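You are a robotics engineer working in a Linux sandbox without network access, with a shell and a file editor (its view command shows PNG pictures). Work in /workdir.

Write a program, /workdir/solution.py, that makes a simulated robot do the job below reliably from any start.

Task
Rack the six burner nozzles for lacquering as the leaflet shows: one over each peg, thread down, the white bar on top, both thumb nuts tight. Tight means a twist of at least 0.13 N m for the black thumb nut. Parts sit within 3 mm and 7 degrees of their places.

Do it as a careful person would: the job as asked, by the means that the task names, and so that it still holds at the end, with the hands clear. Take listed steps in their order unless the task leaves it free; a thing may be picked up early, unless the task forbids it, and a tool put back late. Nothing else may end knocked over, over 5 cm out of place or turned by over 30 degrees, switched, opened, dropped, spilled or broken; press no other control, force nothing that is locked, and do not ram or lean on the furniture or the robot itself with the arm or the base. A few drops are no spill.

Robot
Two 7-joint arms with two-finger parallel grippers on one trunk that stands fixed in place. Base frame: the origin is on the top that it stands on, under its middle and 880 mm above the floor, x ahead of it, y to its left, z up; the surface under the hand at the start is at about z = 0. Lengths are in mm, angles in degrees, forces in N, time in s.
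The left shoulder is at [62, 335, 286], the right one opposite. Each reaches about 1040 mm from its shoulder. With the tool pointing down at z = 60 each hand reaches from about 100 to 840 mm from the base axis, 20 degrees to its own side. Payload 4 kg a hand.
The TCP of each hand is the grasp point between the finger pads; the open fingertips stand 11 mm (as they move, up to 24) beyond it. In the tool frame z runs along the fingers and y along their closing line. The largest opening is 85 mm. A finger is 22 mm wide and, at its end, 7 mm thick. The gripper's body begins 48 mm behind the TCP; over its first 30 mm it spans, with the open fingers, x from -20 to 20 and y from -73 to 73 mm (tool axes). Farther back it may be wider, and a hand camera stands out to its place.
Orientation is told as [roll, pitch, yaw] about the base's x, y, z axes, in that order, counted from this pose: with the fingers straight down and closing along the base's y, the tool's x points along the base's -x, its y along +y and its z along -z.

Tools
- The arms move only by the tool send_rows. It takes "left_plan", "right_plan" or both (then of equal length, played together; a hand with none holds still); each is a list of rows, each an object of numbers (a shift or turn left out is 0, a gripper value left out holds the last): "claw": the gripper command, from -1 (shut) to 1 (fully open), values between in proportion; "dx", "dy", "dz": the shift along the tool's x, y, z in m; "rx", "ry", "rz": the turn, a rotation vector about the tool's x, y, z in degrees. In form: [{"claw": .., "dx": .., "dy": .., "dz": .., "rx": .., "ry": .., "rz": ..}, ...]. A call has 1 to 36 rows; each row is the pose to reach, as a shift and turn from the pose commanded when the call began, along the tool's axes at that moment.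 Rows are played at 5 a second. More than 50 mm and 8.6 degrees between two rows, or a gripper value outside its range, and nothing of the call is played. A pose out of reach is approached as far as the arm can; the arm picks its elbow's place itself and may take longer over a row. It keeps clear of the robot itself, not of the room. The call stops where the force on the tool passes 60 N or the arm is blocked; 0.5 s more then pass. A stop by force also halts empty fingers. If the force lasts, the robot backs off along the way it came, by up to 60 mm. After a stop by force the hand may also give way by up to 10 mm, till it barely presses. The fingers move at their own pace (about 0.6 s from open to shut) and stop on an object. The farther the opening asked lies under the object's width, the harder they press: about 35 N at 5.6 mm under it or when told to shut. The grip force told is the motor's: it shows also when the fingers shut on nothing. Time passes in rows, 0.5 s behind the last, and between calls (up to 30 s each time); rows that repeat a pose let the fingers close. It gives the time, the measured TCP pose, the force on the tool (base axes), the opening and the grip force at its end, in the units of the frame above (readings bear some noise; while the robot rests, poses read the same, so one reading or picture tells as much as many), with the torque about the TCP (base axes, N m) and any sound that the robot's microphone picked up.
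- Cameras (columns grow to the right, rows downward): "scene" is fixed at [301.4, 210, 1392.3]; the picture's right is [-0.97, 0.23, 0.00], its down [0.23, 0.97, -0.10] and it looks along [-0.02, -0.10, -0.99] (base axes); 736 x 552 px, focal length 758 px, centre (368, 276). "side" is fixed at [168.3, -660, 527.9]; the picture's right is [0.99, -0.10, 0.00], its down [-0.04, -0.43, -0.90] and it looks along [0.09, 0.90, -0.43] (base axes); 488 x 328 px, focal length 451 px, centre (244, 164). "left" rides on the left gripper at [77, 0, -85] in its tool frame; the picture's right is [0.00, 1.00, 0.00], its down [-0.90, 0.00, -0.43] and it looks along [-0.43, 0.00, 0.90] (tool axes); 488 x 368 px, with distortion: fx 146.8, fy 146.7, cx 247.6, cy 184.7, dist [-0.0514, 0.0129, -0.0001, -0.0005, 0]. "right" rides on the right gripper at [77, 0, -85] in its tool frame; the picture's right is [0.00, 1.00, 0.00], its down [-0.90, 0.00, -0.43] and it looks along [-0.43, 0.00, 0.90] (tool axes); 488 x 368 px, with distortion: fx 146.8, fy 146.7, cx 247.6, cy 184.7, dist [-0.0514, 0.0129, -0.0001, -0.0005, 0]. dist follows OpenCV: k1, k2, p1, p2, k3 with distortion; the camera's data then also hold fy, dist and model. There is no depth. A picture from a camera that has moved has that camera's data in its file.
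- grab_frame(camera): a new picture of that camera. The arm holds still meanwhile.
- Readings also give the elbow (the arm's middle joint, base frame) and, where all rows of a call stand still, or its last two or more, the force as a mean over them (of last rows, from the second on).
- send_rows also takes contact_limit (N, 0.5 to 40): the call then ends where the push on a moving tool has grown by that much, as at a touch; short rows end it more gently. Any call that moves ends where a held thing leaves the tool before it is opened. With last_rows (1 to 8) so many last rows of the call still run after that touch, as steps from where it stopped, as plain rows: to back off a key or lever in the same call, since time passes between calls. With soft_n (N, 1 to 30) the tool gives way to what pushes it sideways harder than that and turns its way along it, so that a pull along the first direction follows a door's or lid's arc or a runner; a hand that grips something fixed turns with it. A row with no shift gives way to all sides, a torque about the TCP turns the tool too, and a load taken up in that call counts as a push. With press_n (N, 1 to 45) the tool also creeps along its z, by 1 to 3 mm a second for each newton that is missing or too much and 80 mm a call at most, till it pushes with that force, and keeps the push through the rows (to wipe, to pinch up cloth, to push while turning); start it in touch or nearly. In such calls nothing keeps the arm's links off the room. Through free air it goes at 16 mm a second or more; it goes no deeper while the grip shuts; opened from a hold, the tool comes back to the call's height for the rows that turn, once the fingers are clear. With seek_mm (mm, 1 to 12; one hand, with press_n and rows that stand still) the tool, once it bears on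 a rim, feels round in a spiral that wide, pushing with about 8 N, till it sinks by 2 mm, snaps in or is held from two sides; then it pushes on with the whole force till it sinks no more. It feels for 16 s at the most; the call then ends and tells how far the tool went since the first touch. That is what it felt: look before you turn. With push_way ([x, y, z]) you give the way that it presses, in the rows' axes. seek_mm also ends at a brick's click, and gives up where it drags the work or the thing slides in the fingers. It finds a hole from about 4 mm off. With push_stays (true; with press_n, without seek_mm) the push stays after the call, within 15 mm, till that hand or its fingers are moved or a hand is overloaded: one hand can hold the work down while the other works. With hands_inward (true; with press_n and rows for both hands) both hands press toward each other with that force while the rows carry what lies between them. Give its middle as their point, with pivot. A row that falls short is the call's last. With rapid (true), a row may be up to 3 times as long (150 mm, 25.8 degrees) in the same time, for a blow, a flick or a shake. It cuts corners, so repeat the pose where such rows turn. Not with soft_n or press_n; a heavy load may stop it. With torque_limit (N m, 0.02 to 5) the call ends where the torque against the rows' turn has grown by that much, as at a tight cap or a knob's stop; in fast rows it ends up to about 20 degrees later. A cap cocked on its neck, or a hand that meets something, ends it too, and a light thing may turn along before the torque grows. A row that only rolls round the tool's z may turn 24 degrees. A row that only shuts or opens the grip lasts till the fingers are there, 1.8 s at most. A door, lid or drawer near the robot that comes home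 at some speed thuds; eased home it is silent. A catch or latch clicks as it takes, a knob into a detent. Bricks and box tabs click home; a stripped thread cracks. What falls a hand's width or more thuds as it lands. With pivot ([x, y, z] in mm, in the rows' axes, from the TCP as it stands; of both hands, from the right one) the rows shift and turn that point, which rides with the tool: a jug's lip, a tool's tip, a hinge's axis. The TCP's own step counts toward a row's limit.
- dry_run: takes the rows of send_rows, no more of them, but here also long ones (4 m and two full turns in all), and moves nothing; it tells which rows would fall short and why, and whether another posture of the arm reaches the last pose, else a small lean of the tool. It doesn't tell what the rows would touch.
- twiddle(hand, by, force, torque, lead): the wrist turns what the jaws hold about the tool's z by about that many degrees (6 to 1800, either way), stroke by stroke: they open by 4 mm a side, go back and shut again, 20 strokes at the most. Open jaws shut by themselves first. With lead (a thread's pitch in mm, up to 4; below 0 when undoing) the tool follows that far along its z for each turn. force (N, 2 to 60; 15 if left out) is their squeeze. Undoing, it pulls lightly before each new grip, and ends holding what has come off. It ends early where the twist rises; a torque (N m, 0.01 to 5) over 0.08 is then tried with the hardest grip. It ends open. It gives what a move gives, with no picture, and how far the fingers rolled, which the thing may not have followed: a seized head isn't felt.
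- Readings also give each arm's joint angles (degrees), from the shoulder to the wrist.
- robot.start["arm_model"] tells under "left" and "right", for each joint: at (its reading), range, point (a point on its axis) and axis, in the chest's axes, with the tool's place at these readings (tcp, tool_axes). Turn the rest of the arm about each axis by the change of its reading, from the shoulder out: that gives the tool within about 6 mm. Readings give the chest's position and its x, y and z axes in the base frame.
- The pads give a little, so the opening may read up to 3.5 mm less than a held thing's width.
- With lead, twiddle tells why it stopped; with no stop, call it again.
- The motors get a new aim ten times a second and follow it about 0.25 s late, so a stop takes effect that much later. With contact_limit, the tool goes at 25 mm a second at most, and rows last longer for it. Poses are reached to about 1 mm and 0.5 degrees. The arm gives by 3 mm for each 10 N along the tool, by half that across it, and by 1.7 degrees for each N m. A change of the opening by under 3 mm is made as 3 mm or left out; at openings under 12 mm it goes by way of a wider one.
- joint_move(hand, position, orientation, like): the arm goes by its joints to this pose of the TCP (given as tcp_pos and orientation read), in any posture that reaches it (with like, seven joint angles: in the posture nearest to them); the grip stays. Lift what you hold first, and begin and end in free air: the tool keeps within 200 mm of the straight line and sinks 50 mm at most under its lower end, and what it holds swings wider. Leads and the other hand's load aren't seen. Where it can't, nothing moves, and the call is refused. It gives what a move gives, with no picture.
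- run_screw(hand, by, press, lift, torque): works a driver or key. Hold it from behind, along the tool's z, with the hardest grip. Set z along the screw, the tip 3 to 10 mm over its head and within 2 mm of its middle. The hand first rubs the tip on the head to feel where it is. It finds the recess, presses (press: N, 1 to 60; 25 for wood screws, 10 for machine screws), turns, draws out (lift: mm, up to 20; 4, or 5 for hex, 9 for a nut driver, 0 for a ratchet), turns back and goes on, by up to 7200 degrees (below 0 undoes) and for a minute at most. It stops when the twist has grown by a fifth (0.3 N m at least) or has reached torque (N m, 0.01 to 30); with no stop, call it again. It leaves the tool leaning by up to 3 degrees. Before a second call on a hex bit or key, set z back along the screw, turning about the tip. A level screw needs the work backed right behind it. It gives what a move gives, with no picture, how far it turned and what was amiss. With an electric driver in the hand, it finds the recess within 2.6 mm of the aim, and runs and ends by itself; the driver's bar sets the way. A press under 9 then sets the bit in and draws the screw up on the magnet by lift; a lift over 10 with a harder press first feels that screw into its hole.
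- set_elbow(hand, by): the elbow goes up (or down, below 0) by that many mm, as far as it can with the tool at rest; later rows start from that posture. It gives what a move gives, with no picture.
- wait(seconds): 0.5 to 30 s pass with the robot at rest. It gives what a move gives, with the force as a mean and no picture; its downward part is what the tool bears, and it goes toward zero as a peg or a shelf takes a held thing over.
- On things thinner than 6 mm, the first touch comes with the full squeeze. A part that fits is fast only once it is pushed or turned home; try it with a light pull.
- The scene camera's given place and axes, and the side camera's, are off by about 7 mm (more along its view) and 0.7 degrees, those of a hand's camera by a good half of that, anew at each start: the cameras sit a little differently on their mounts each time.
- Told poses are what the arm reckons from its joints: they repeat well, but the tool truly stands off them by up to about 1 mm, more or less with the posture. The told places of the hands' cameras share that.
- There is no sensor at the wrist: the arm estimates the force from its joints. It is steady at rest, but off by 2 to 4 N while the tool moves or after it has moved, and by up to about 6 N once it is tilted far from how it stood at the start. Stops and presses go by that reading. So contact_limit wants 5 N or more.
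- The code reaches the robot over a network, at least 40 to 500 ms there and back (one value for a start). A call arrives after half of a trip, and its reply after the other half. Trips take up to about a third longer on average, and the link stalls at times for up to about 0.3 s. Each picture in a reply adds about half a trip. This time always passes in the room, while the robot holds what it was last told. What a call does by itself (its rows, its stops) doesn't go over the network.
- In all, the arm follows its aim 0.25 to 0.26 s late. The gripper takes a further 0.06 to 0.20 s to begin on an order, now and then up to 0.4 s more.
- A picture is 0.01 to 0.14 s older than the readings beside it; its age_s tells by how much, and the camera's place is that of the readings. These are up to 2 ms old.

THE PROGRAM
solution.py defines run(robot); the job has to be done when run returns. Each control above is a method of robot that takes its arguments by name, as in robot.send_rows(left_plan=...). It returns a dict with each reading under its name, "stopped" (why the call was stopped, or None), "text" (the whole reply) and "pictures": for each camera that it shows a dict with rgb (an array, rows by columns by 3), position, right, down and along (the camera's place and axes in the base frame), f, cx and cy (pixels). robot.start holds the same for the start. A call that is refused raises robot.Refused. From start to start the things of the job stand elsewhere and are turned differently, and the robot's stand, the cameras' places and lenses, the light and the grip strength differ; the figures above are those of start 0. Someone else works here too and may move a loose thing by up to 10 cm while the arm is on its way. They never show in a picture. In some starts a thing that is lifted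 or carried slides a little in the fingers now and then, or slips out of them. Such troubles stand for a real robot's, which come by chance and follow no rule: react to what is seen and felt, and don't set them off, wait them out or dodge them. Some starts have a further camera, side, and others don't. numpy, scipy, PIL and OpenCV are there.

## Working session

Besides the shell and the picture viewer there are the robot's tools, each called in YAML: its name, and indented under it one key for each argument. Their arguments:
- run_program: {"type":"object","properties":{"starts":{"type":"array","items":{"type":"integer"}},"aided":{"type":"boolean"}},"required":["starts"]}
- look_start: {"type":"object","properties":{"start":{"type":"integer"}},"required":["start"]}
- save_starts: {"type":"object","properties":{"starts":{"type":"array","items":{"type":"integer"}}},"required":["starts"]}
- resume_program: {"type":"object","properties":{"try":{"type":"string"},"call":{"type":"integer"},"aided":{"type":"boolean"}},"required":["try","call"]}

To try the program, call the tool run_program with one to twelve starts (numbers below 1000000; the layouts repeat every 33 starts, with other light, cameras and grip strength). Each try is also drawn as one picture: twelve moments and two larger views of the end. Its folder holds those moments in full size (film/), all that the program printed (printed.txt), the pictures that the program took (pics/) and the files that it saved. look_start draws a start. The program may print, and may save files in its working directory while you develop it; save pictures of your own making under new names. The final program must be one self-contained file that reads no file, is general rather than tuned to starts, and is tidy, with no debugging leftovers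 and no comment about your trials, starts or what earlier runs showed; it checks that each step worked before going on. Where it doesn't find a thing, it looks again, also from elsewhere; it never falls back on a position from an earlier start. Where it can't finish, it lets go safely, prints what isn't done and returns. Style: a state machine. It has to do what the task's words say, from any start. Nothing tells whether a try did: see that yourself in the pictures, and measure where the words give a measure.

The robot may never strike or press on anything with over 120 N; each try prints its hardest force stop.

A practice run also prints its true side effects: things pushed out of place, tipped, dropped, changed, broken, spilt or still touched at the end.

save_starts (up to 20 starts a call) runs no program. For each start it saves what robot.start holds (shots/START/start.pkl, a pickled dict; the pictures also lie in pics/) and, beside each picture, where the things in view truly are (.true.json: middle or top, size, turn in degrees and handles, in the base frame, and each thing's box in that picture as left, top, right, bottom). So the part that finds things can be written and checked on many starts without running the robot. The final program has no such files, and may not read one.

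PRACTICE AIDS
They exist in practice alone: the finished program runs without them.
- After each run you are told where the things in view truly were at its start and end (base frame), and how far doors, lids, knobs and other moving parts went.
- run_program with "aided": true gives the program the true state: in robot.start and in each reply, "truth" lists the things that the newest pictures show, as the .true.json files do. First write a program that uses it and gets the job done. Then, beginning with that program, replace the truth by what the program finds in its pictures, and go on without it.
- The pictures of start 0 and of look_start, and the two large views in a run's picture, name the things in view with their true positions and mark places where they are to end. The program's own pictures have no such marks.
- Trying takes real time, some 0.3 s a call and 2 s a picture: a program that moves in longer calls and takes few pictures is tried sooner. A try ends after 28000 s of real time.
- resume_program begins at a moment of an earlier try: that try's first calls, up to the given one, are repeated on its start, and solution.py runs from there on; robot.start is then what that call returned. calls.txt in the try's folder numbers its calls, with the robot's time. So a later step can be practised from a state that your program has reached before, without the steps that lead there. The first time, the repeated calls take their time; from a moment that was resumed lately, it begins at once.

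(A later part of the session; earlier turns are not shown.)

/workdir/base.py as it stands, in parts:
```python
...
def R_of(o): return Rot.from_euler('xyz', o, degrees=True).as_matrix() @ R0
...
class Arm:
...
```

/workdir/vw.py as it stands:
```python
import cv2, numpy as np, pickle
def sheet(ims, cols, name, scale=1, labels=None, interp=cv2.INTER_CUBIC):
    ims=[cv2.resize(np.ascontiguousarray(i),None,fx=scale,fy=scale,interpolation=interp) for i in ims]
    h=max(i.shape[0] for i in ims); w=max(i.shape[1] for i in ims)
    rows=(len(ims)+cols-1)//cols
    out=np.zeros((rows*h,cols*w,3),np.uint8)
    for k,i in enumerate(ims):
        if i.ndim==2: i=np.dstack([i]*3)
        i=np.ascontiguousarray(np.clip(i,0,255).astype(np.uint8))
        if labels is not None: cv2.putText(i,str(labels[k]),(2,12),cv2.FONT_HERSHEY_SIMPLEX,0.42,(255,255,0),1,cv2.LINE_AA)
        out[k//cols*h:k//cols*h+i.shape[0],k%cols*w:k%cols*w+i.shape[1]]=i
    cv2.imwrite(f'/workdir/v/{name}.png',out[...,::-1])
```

View /workdir/v/a.png

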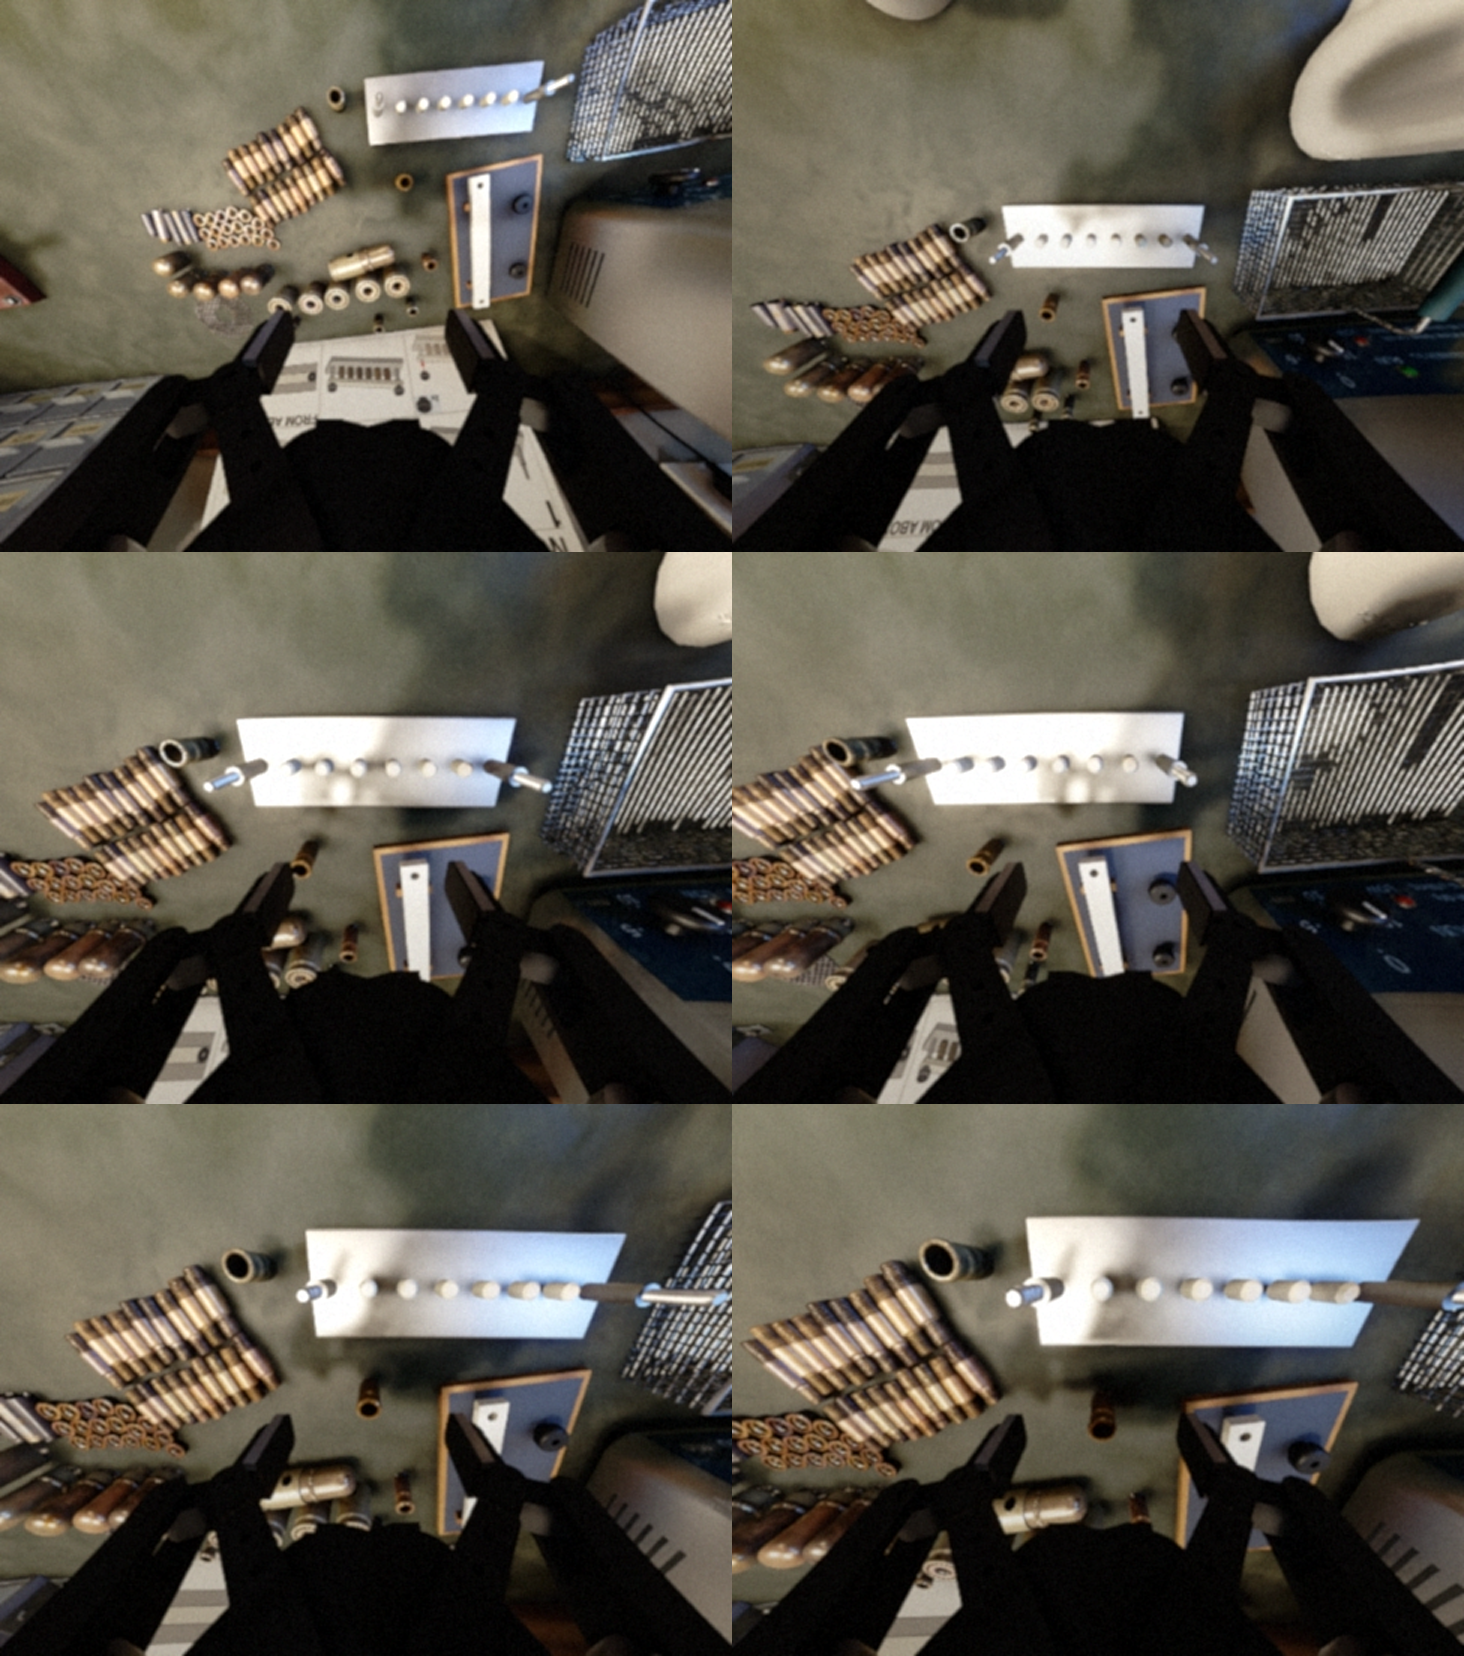

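View /workdir/v/b.png

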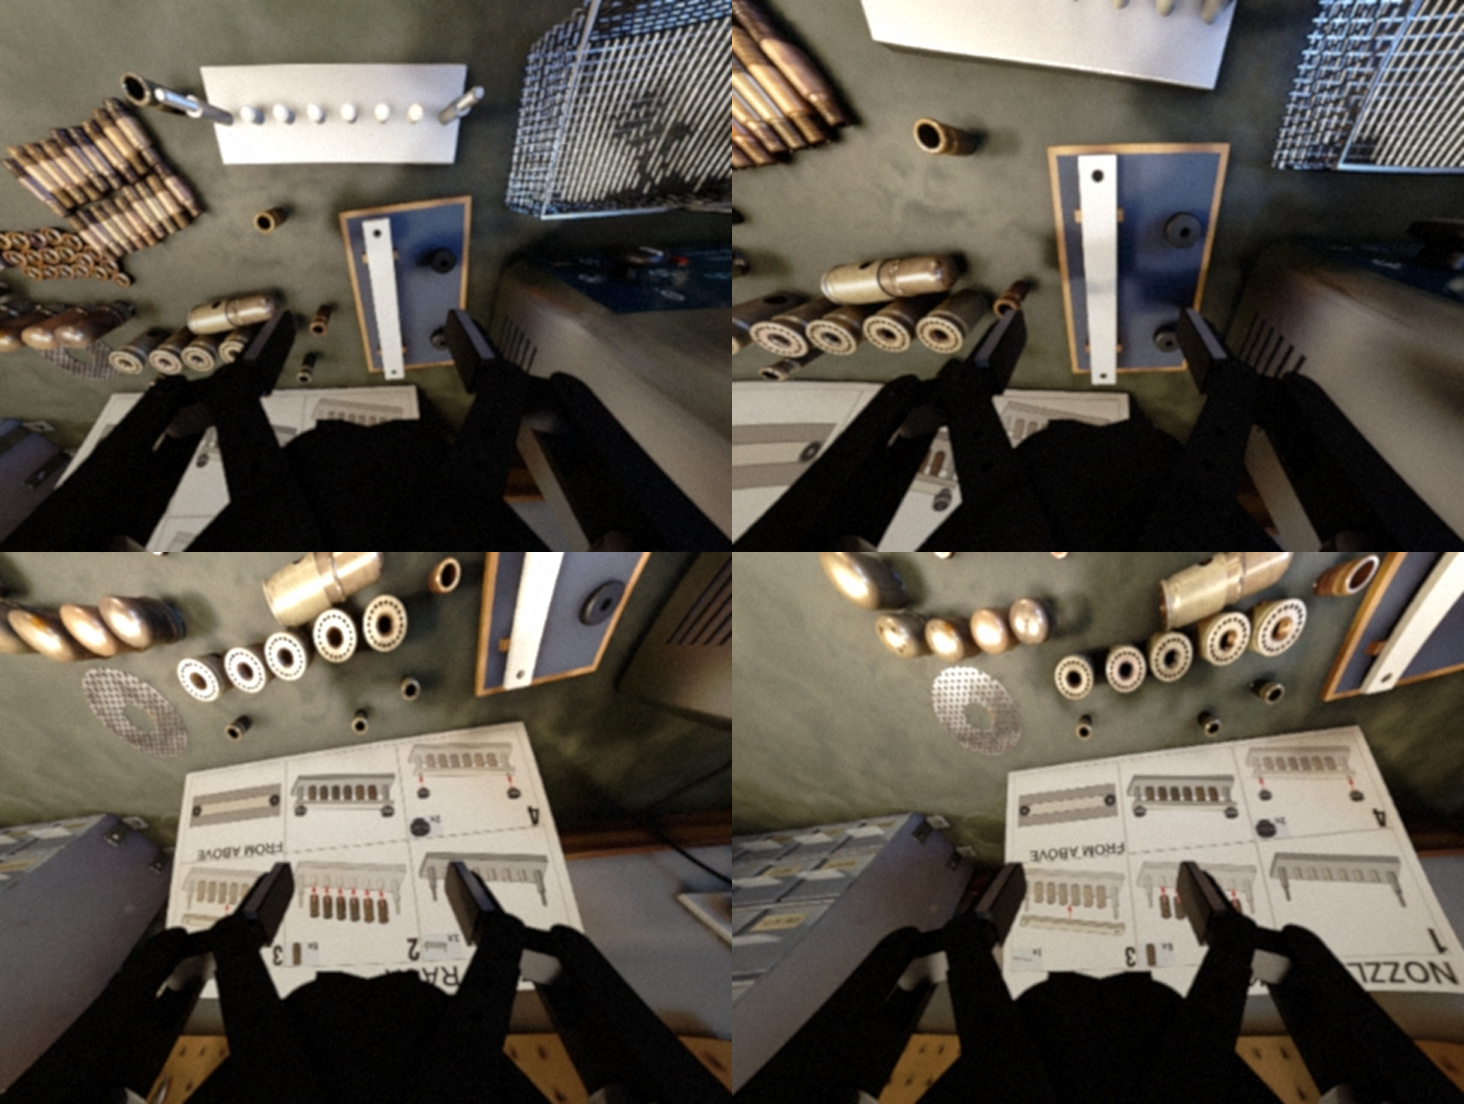

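View /workdir/runs/004_start0/film.png

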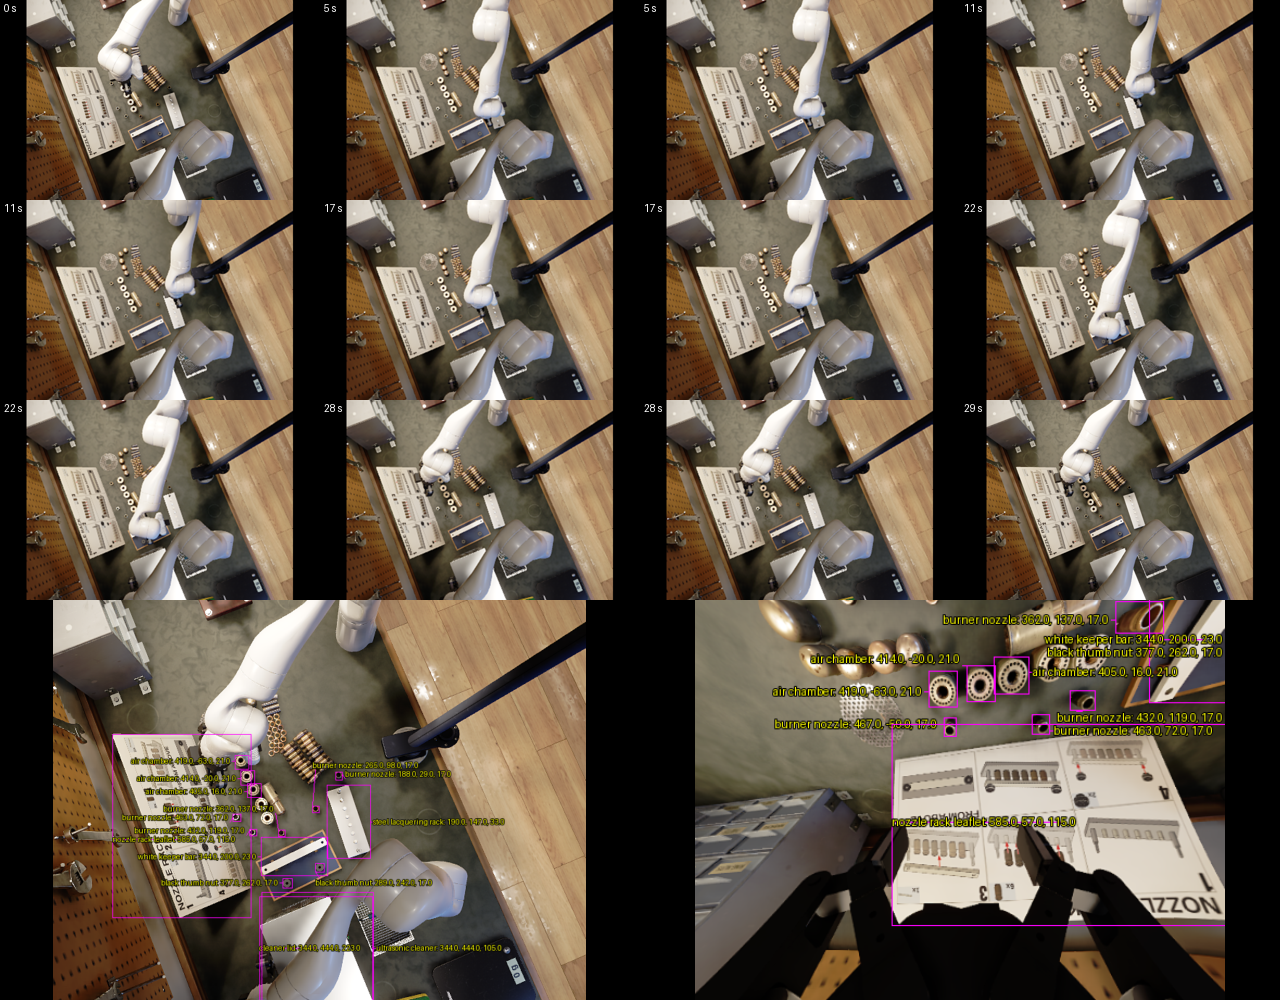

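```bash
cd /workdir; cat > ex2.py <<'E'
def run(robot):
    A=Arm(robot,'right')
    S=robot.start
    log=[]
    def go(p,o,pic=True,**k):
        r=A.go(p,R_of(o),**k); print(p,o,'->',r['right_tcp_pos'],r['right_orientation'],r['stopped'], r['right_joint angles'],r['right_gripper_width'],r['right_force'])
        if pic:
            g=robot.grab_frame(camera='right'); log.append(dict(r,pictures=g['pictures']))
        return r
    # side view of the rack and of a nozzle
    go([330,60,200],[0,0,0],False,claw=-1)
    go([290,147,120],[0,0,5],False)
    go([270,147,90],[0,-35,5])
    go([235,147,90],[0,-35,5])
    go([235,147,110],[0,-50,5])
    go([235,100,110],[0,-50,5])
    go([235,29,110],[0,-50,5])
    go([250,29,90],[0,-50,5])
    go([250,29,200],[0,-50,5],False)
    go([400,57,220],[0,0,0],False)
    go([400,57,220],[0,0,-90],False)
    go([400,57,220],[0,0,-172],False)
    go([470,57,160],[0,0,-172])
    go([470,57,140],[0,20,-172])
    go([470,-30,140],[0,20,-172])
    go([480,57,100],[0,20,-172])
    pickle.dump(log,open('log.pkl','wb'))
E
cat base.py ex2.py > solution.py
```

```text
(no output)
```

run_program:
  starts: [0]
  aided: true

```text
start 0: the program ran to its end; ended at 32 s after 26 calls; force stops 0; side effects: none; picture: runs/005_start0/film.png
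truly, at the start (base frame, mm): steel lacquering rack middle [190.0, 147.0, 33.0], turned -85.0 degrees; burner nozzle middle [362.0, 137.0, 17.0], turned -60.0 degrees; burner nozzle middle [265.0, 98.0, 17.0], turned 28.0 degrees; burner nozzle middle [432.0, 119.0, 17.0], turned 54.0 degrees; burner nozzle middle [188.0, 29.0, 17.0], turned -164.0 degrees; burner nozzle middle [463.0, 72.0, 17.0], turned 91.0 degrees; burner nozzle middle [467.0, -59.0, 17.0], turned 122.0 degrees; white keeper bar middle [344.0, 200.0, 23.0], turned 12.0 degrees; black thumb nut middle [289.0, 242.0, 17.0], turned 102.0 degrees; black thumb nut middle [377.0, 262.0, 17.0], turned 102.0 degrees; cleaner lid middle [344.0, 444.0, 223.0], turned -81.0 degrees; ultrasonic cleaner middle [344.0, 444.0, 105.0], turned -81.0 degrees; ultrasonic cleaner plug middle [632.0, 531.0, 170.0], turned -81.0 degrees; air chamber middle [414.0, -20.0, 21.0], turned -26.0 degrees; air chamber middle [405.0, 16.0, 21.0], turned 11.0 degrees; domed cap middle [383.0, -92.0, 26.0], turned -81.0 degrees
truly, at the end (base frame, mm): steel lacquering rack middle [190.0, 147.0, 33.0], turned -85.0 degrees; burner nozzle middle [362.0, 137.0, 17.0], turned -60.0 degrees; burner nozzle middle [265.0, 98.0, 17.0], turned 28.0 degrees; burner nozzle middle [432.0, 119.0, 17.0], turned 54.0 degrees; burner nozzle middle [188.0, 29.0, 17.0], turned -164.0 degrees; burner nozzle middle [463.0, 72.0, 17.0], turned 91.0 degrees; burner nozzle middle [467.0, -59.0, 17.0], turned 122.0 degrees; white keeper bar middle [344.0, 200.0, 23.0], turned 12.0 degrees; black thumb nut middle [289.0, 242.0, 17.0], turned 102.0 degrees; black thumb nut middle [377.0, 262.0, 17.0], turned 102.0 degrees; nozzle rack leaflet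 middle [585.0, 57.0, 115.0], turned -82.0 degrees; cleaner lid middle [344.0, 444.0, 223.0], turned -81.0 degrees; air chamber middle [405.0, 16.0, 21.0], turned 11.0 degrees; air chamber middle [394.0, 56.0, 21.0], turned -153.0 degrees; air chamber middle [387.0, 94.0, 21.0], turned -73.0 degrees; air chamber middle [414.0, -20.0, 21.0], turned -26.0 degrees
[330, 60, 200] [0, 0, 0] -> [329.9, 60.5, 199.2] [-0.2, 0.1, -0.1] None [51.3, 28.4, -5.8, 89.8, 3.1, 62.2, 122.0] 0.0 [-0.9, -4.6, 2.6]
[290, 147, 120] [0, 0, 5] -> [290.0, 146.9, 120.4] [0.1, -0.2, 5.2] None [60.8, 40.1, -5.7, 84.7, 4.7, 55.2, 117.3] 0.0 [-0.8, -3.0, 1.8]
[270, 147, 90] [0, -35, 5] -> [270.4, 146.7, 90.4] [0.4, -34.8, 4.7] None [101.7, 43.2, 24.6, 103.6, 33.2, 33.2, 72.9] 0.0 [-1.1, -3.0, -0.1]
[235, 147, 90] [0, -35, 5] -> [234.3, 146.5, 90.4] [-0.4, -35.2, 5.1] None [106.0, 43.4, 23.9, 103.4, 32.7, 36.6, 69.7] 0.0 [-1.0, -3.0, -0.2]
[235, 147, 110] [0, -50, 5] -> [235.9, 147.5, 110.0] [0.5, -50.0, 4.6] None [104.3, 45.8, 10.5, 104.2, 59.8, 51.5, 40.3] 0.0 [-3.7, -5.1, -1.1]
[235, 100, 110] [0, -50, 5] -> [234.4, 100.0, 110.8] [-0.3, -49.9, 5.4] None [106.2, 42.6, 11.2, 113.4, 63.0, 49.0, 34.2] 0.0 [-2.3, -4.3, 0.4]
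[235, 29, 110] [0, -50, 5] -> [234.3, 73.6, 109.9] [-0.4, -49.9, 5.4] None [107.3, 41.3, 11.7, 118.3, 65.2, 47.6, 29.9] 0.0 [-2.2, -4.9, 0.5]
[250, 29, 90] [0, -50, 5] -> [235.3, 72.3, 109.6] [-0.5, -49.9, 5.3] None [107.2, 41.3, 11.7, 118.5, 65.3, 47.5, 29.8] 0.0 [-2.0, -4.1, 1.2]
[250, 29, 200] [0, -50, 5] -> [250.2, 28.9, 199.6] [0.4, -49.9, 4.9] None [106.6, 24.9, 11.9, 124.3, 62.2, 53.0, 40.3] 0.0 [-2.7, -5.5, -0.8]
[400, 57, 220] [0, 0, 0] -> [399.8, 57.6, 221.0] [0.0, 0.0, 0.2] None [37.0, 33.6, -20.0, 78.6, 11.7, 69.9, 122.3] 0.0 [-2.7, -1.6, 0.9]
[400, 57, 220] [0, 0, -90] -> [400.3, 56.9, 219.5] [-0.1, -0.3, -90.2] None [49.7, 32.0, 1.9, 79.1, -0.9, 69.1, 42.0] 0.0 [-2.5, -1.6, 2.4]
[400, 57, 220] [0, 0, -172] -> [399.4, 56.3, 219.7] [-0.1, 0.1, -171.9] None [61.5, 32.3, 21.6, 80.4, -12.2, 69.4, -30.6] 0.0 [-2.7, -3.5, 0.9]
[470, 57, 160] [0, 0, -172] -> [470.9, 57.1, 159.4] [0.0, -0.1, -172.2] None [53.7, 42.3, 20.0, 73.7, -14.6, 66.6, -24.9] 0.0 [-2.2, -2.1, 1.9]
[470, 57, 140] [0, 20, -172] -> [470.0, 57.2, 140.9] [0.0, 20.2, -172.0] None [68.5, 36.4, 28.0, 95.9, -6.0, 35.3, -35.2] 0.0 [-2.7, -4.2, 0.3]
[470, -30, 140] [0, 20, -172] -> [469.3, -31.0, 139.8] [0.0, 20.2, -171.9] None [61.8, 29.5, 26.6, 108.8, -4.9, 27.1, -28.1] 0.0 [-0.4, -2.8, 0.4]
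[480, 57, 100] [0, 20, -172] -> [480.0, 57.1, 101.1] [0.0, 20.0, -171.9] None [66.5, 40.7, 26.8, 96.6, -8.9, 30.4, -32.8] 0.0 [-1.5, -3.1, -0.4]
```

```bash
cd /workdir; python3 -c "
from vw import *
L=pickle.load(open('runs/005_start0/log.pkl','rb'))
I=[l['pictures']['right']['rgb'][::-1,::-1] for l in L]
sheet([I[k][130:] for k in (0,1,2,3,4,5)],2,'a',1.6)
sheet([I[k][100:] for k in (6,7,8,9)],2,'b',1.6)
"
```

```text
(no output)
```

View /workdir/v/a.png

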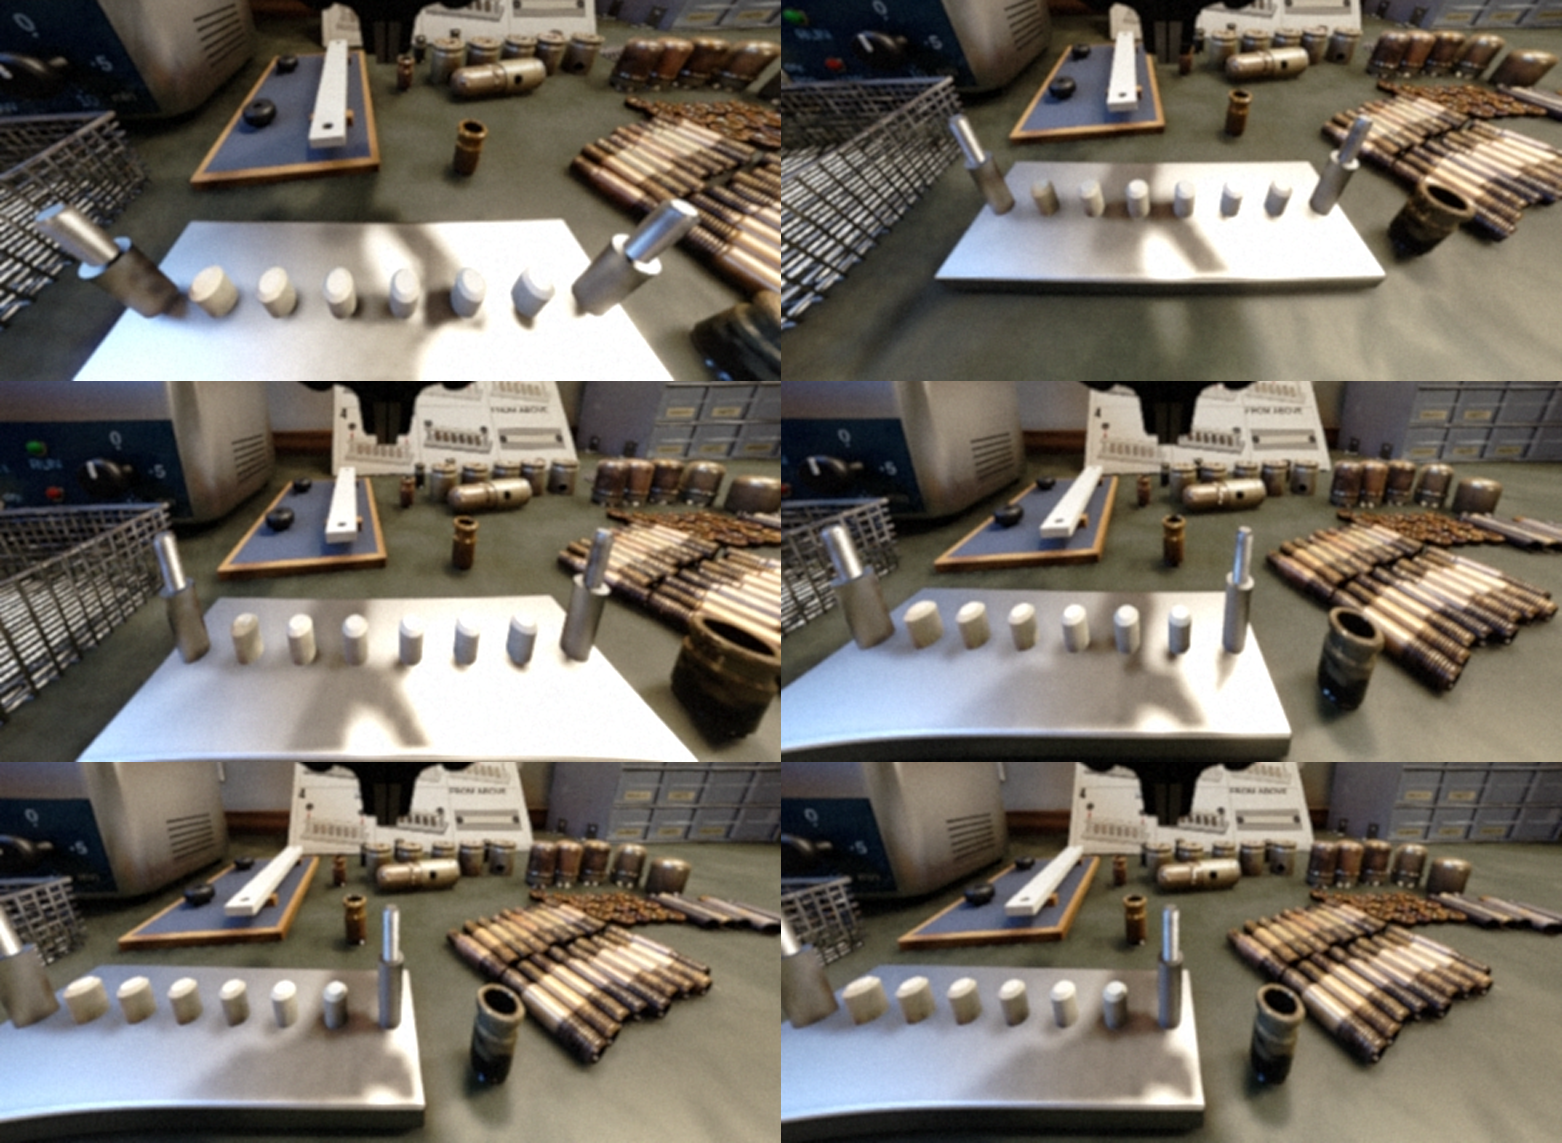

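View /workdir/v/b.png

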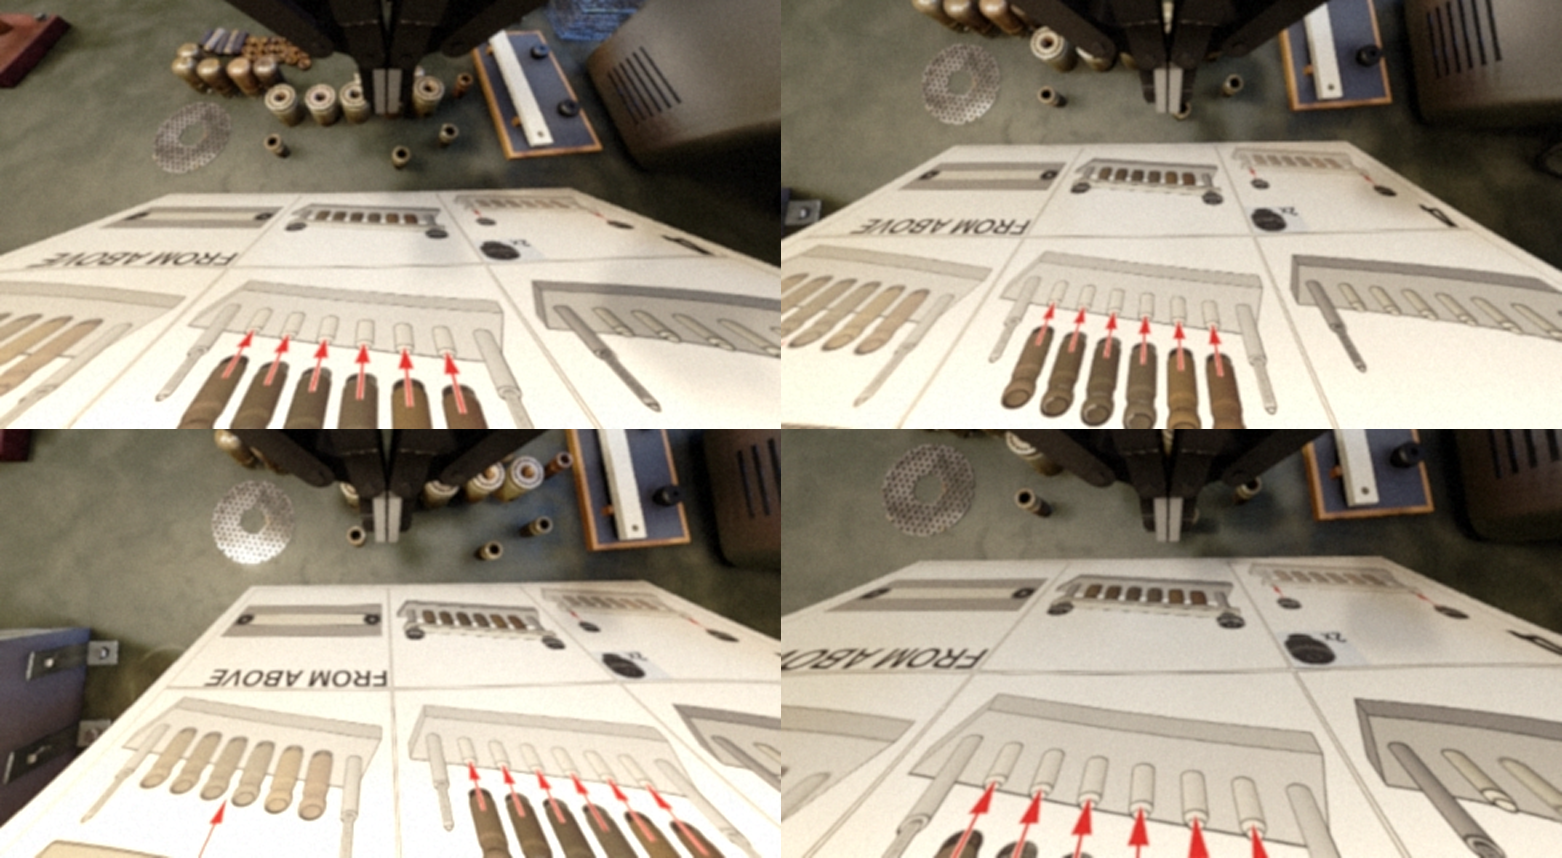

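```bash
cd /workdir; python3 -c "
from vw import *
S=[pickle.load(open(f'shots/{i}/start.pkl','rb')) for i in range(33)]
for i in (0,4,9,17,18,26): print(i,S[i]['arm_model']['left']['point'][:2],S[i]['arm_model']['right']['point'][:2], S[i]['left_joint angles'], S[i]['right_joint angles'])
print([ (s['pictures']['right']['f'],s['pictures']['right']['cx'],s['pictures']['left']['f'],s['pictures']['scene']['f']) for s in S[:12]])
sheet([S[i]['pictures']['scene']['rgb'] for i in (17,18,26,29)],2,'a',1)
sheet([S[i]['pictures']['right']['rgb'][:250] for i in range(1,16)],3,'b',1)
"
```

```text
0 [[60.0, 330.0, -128.3], [62.2, 334.9, 0.0]] [[60.0, -330.0, -128.3], [63.6, -334.0, 0.0]] [24.1, 20.6, 56.4, 100.8, -18.3, 68.6, -142.4] [41.8, 20.6, -3.5, 89.4, 1.3, 70.1, 134.4]
4 [[60.0, 330.0, -128.3], [60.3, 335.4, 0.0]] [[60.0, -330.0, -128.3], [57.4, -334.7, 0.0]] [2.7, 14.8, -27.1, 87.8, 6.8, 79.1, 149.5] [-28.4, 32.8, -66.1, 87.0, 30.2, 79.9, 140.3]
9 [[60.0, 330.0, -128.3], [58.6, 335.2, 0.0]] [[60.0, -330.0, -128.3], [64.1, -333.5, 0.0]] [-15.0, 19.6, 25.2, 91.1, -8.7, 71.3, -138.3] [49.1, 21.6, 2.6, 74.3, -1.0, 84.1, 133.5]
17 [[60.0, 330.0, -128.3], [60.1, 335.4, 0.0]] [[60.0, -330.0, -128.3], [64.0, -333.6, 0.0]] [0.6, 11.4, 31.8, 94.8, -6.2, 75.6, -147.8] [48.1, 23.3, 0.2, 79.9, 0.0, 76.7, 132.1]
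18 [[60.0, 330.0, -128.3], [57.8, 334.9, 0.0]] [[60.0, -330.0, -128.3], [64.3, -333.3, 0.0]] [-24.0, 11.1, 17.9, 86.2, -3.4, 83.2, -138.0] [52.3, 26.1, 2.5, 73.0, -1.1, 80.9, 130.0]
26 [[60.0, 330.0, -128.3], [60.6, 335.3, 0.0]] [[60.0, -330.0, -128.3], [61.9, -335.0, 0.0]] [6.6, 15.6, 35.6, 90.0, -9.2, 77.3, -150.1] [20.5, 22.8, -19.3, 72.1, 7.3, 86.2, 140.9]
[(146.8, 247.6, 146.8, 758.3), (146.8, 247.6, 146.8, 758.3), (146.8, 247.6, 146.8, 758.3), (146.8, 247.6, 146.8, 758.3), (146.8, 247.6, 146.8, 562.7), (146.8, 247.6, 146.8, 691.6), (146.8, 247.6, 146.8, 589.6), (146.8, 247.6, 146.8, 758.3), (146.8, 247.6, 146.8, 683.8), (146.8, 247.6, 146.8, 586.4), (146.8, 247.6, 146.8, 719.3), (146.8, 247.6, 146.8, 695.0)]
```

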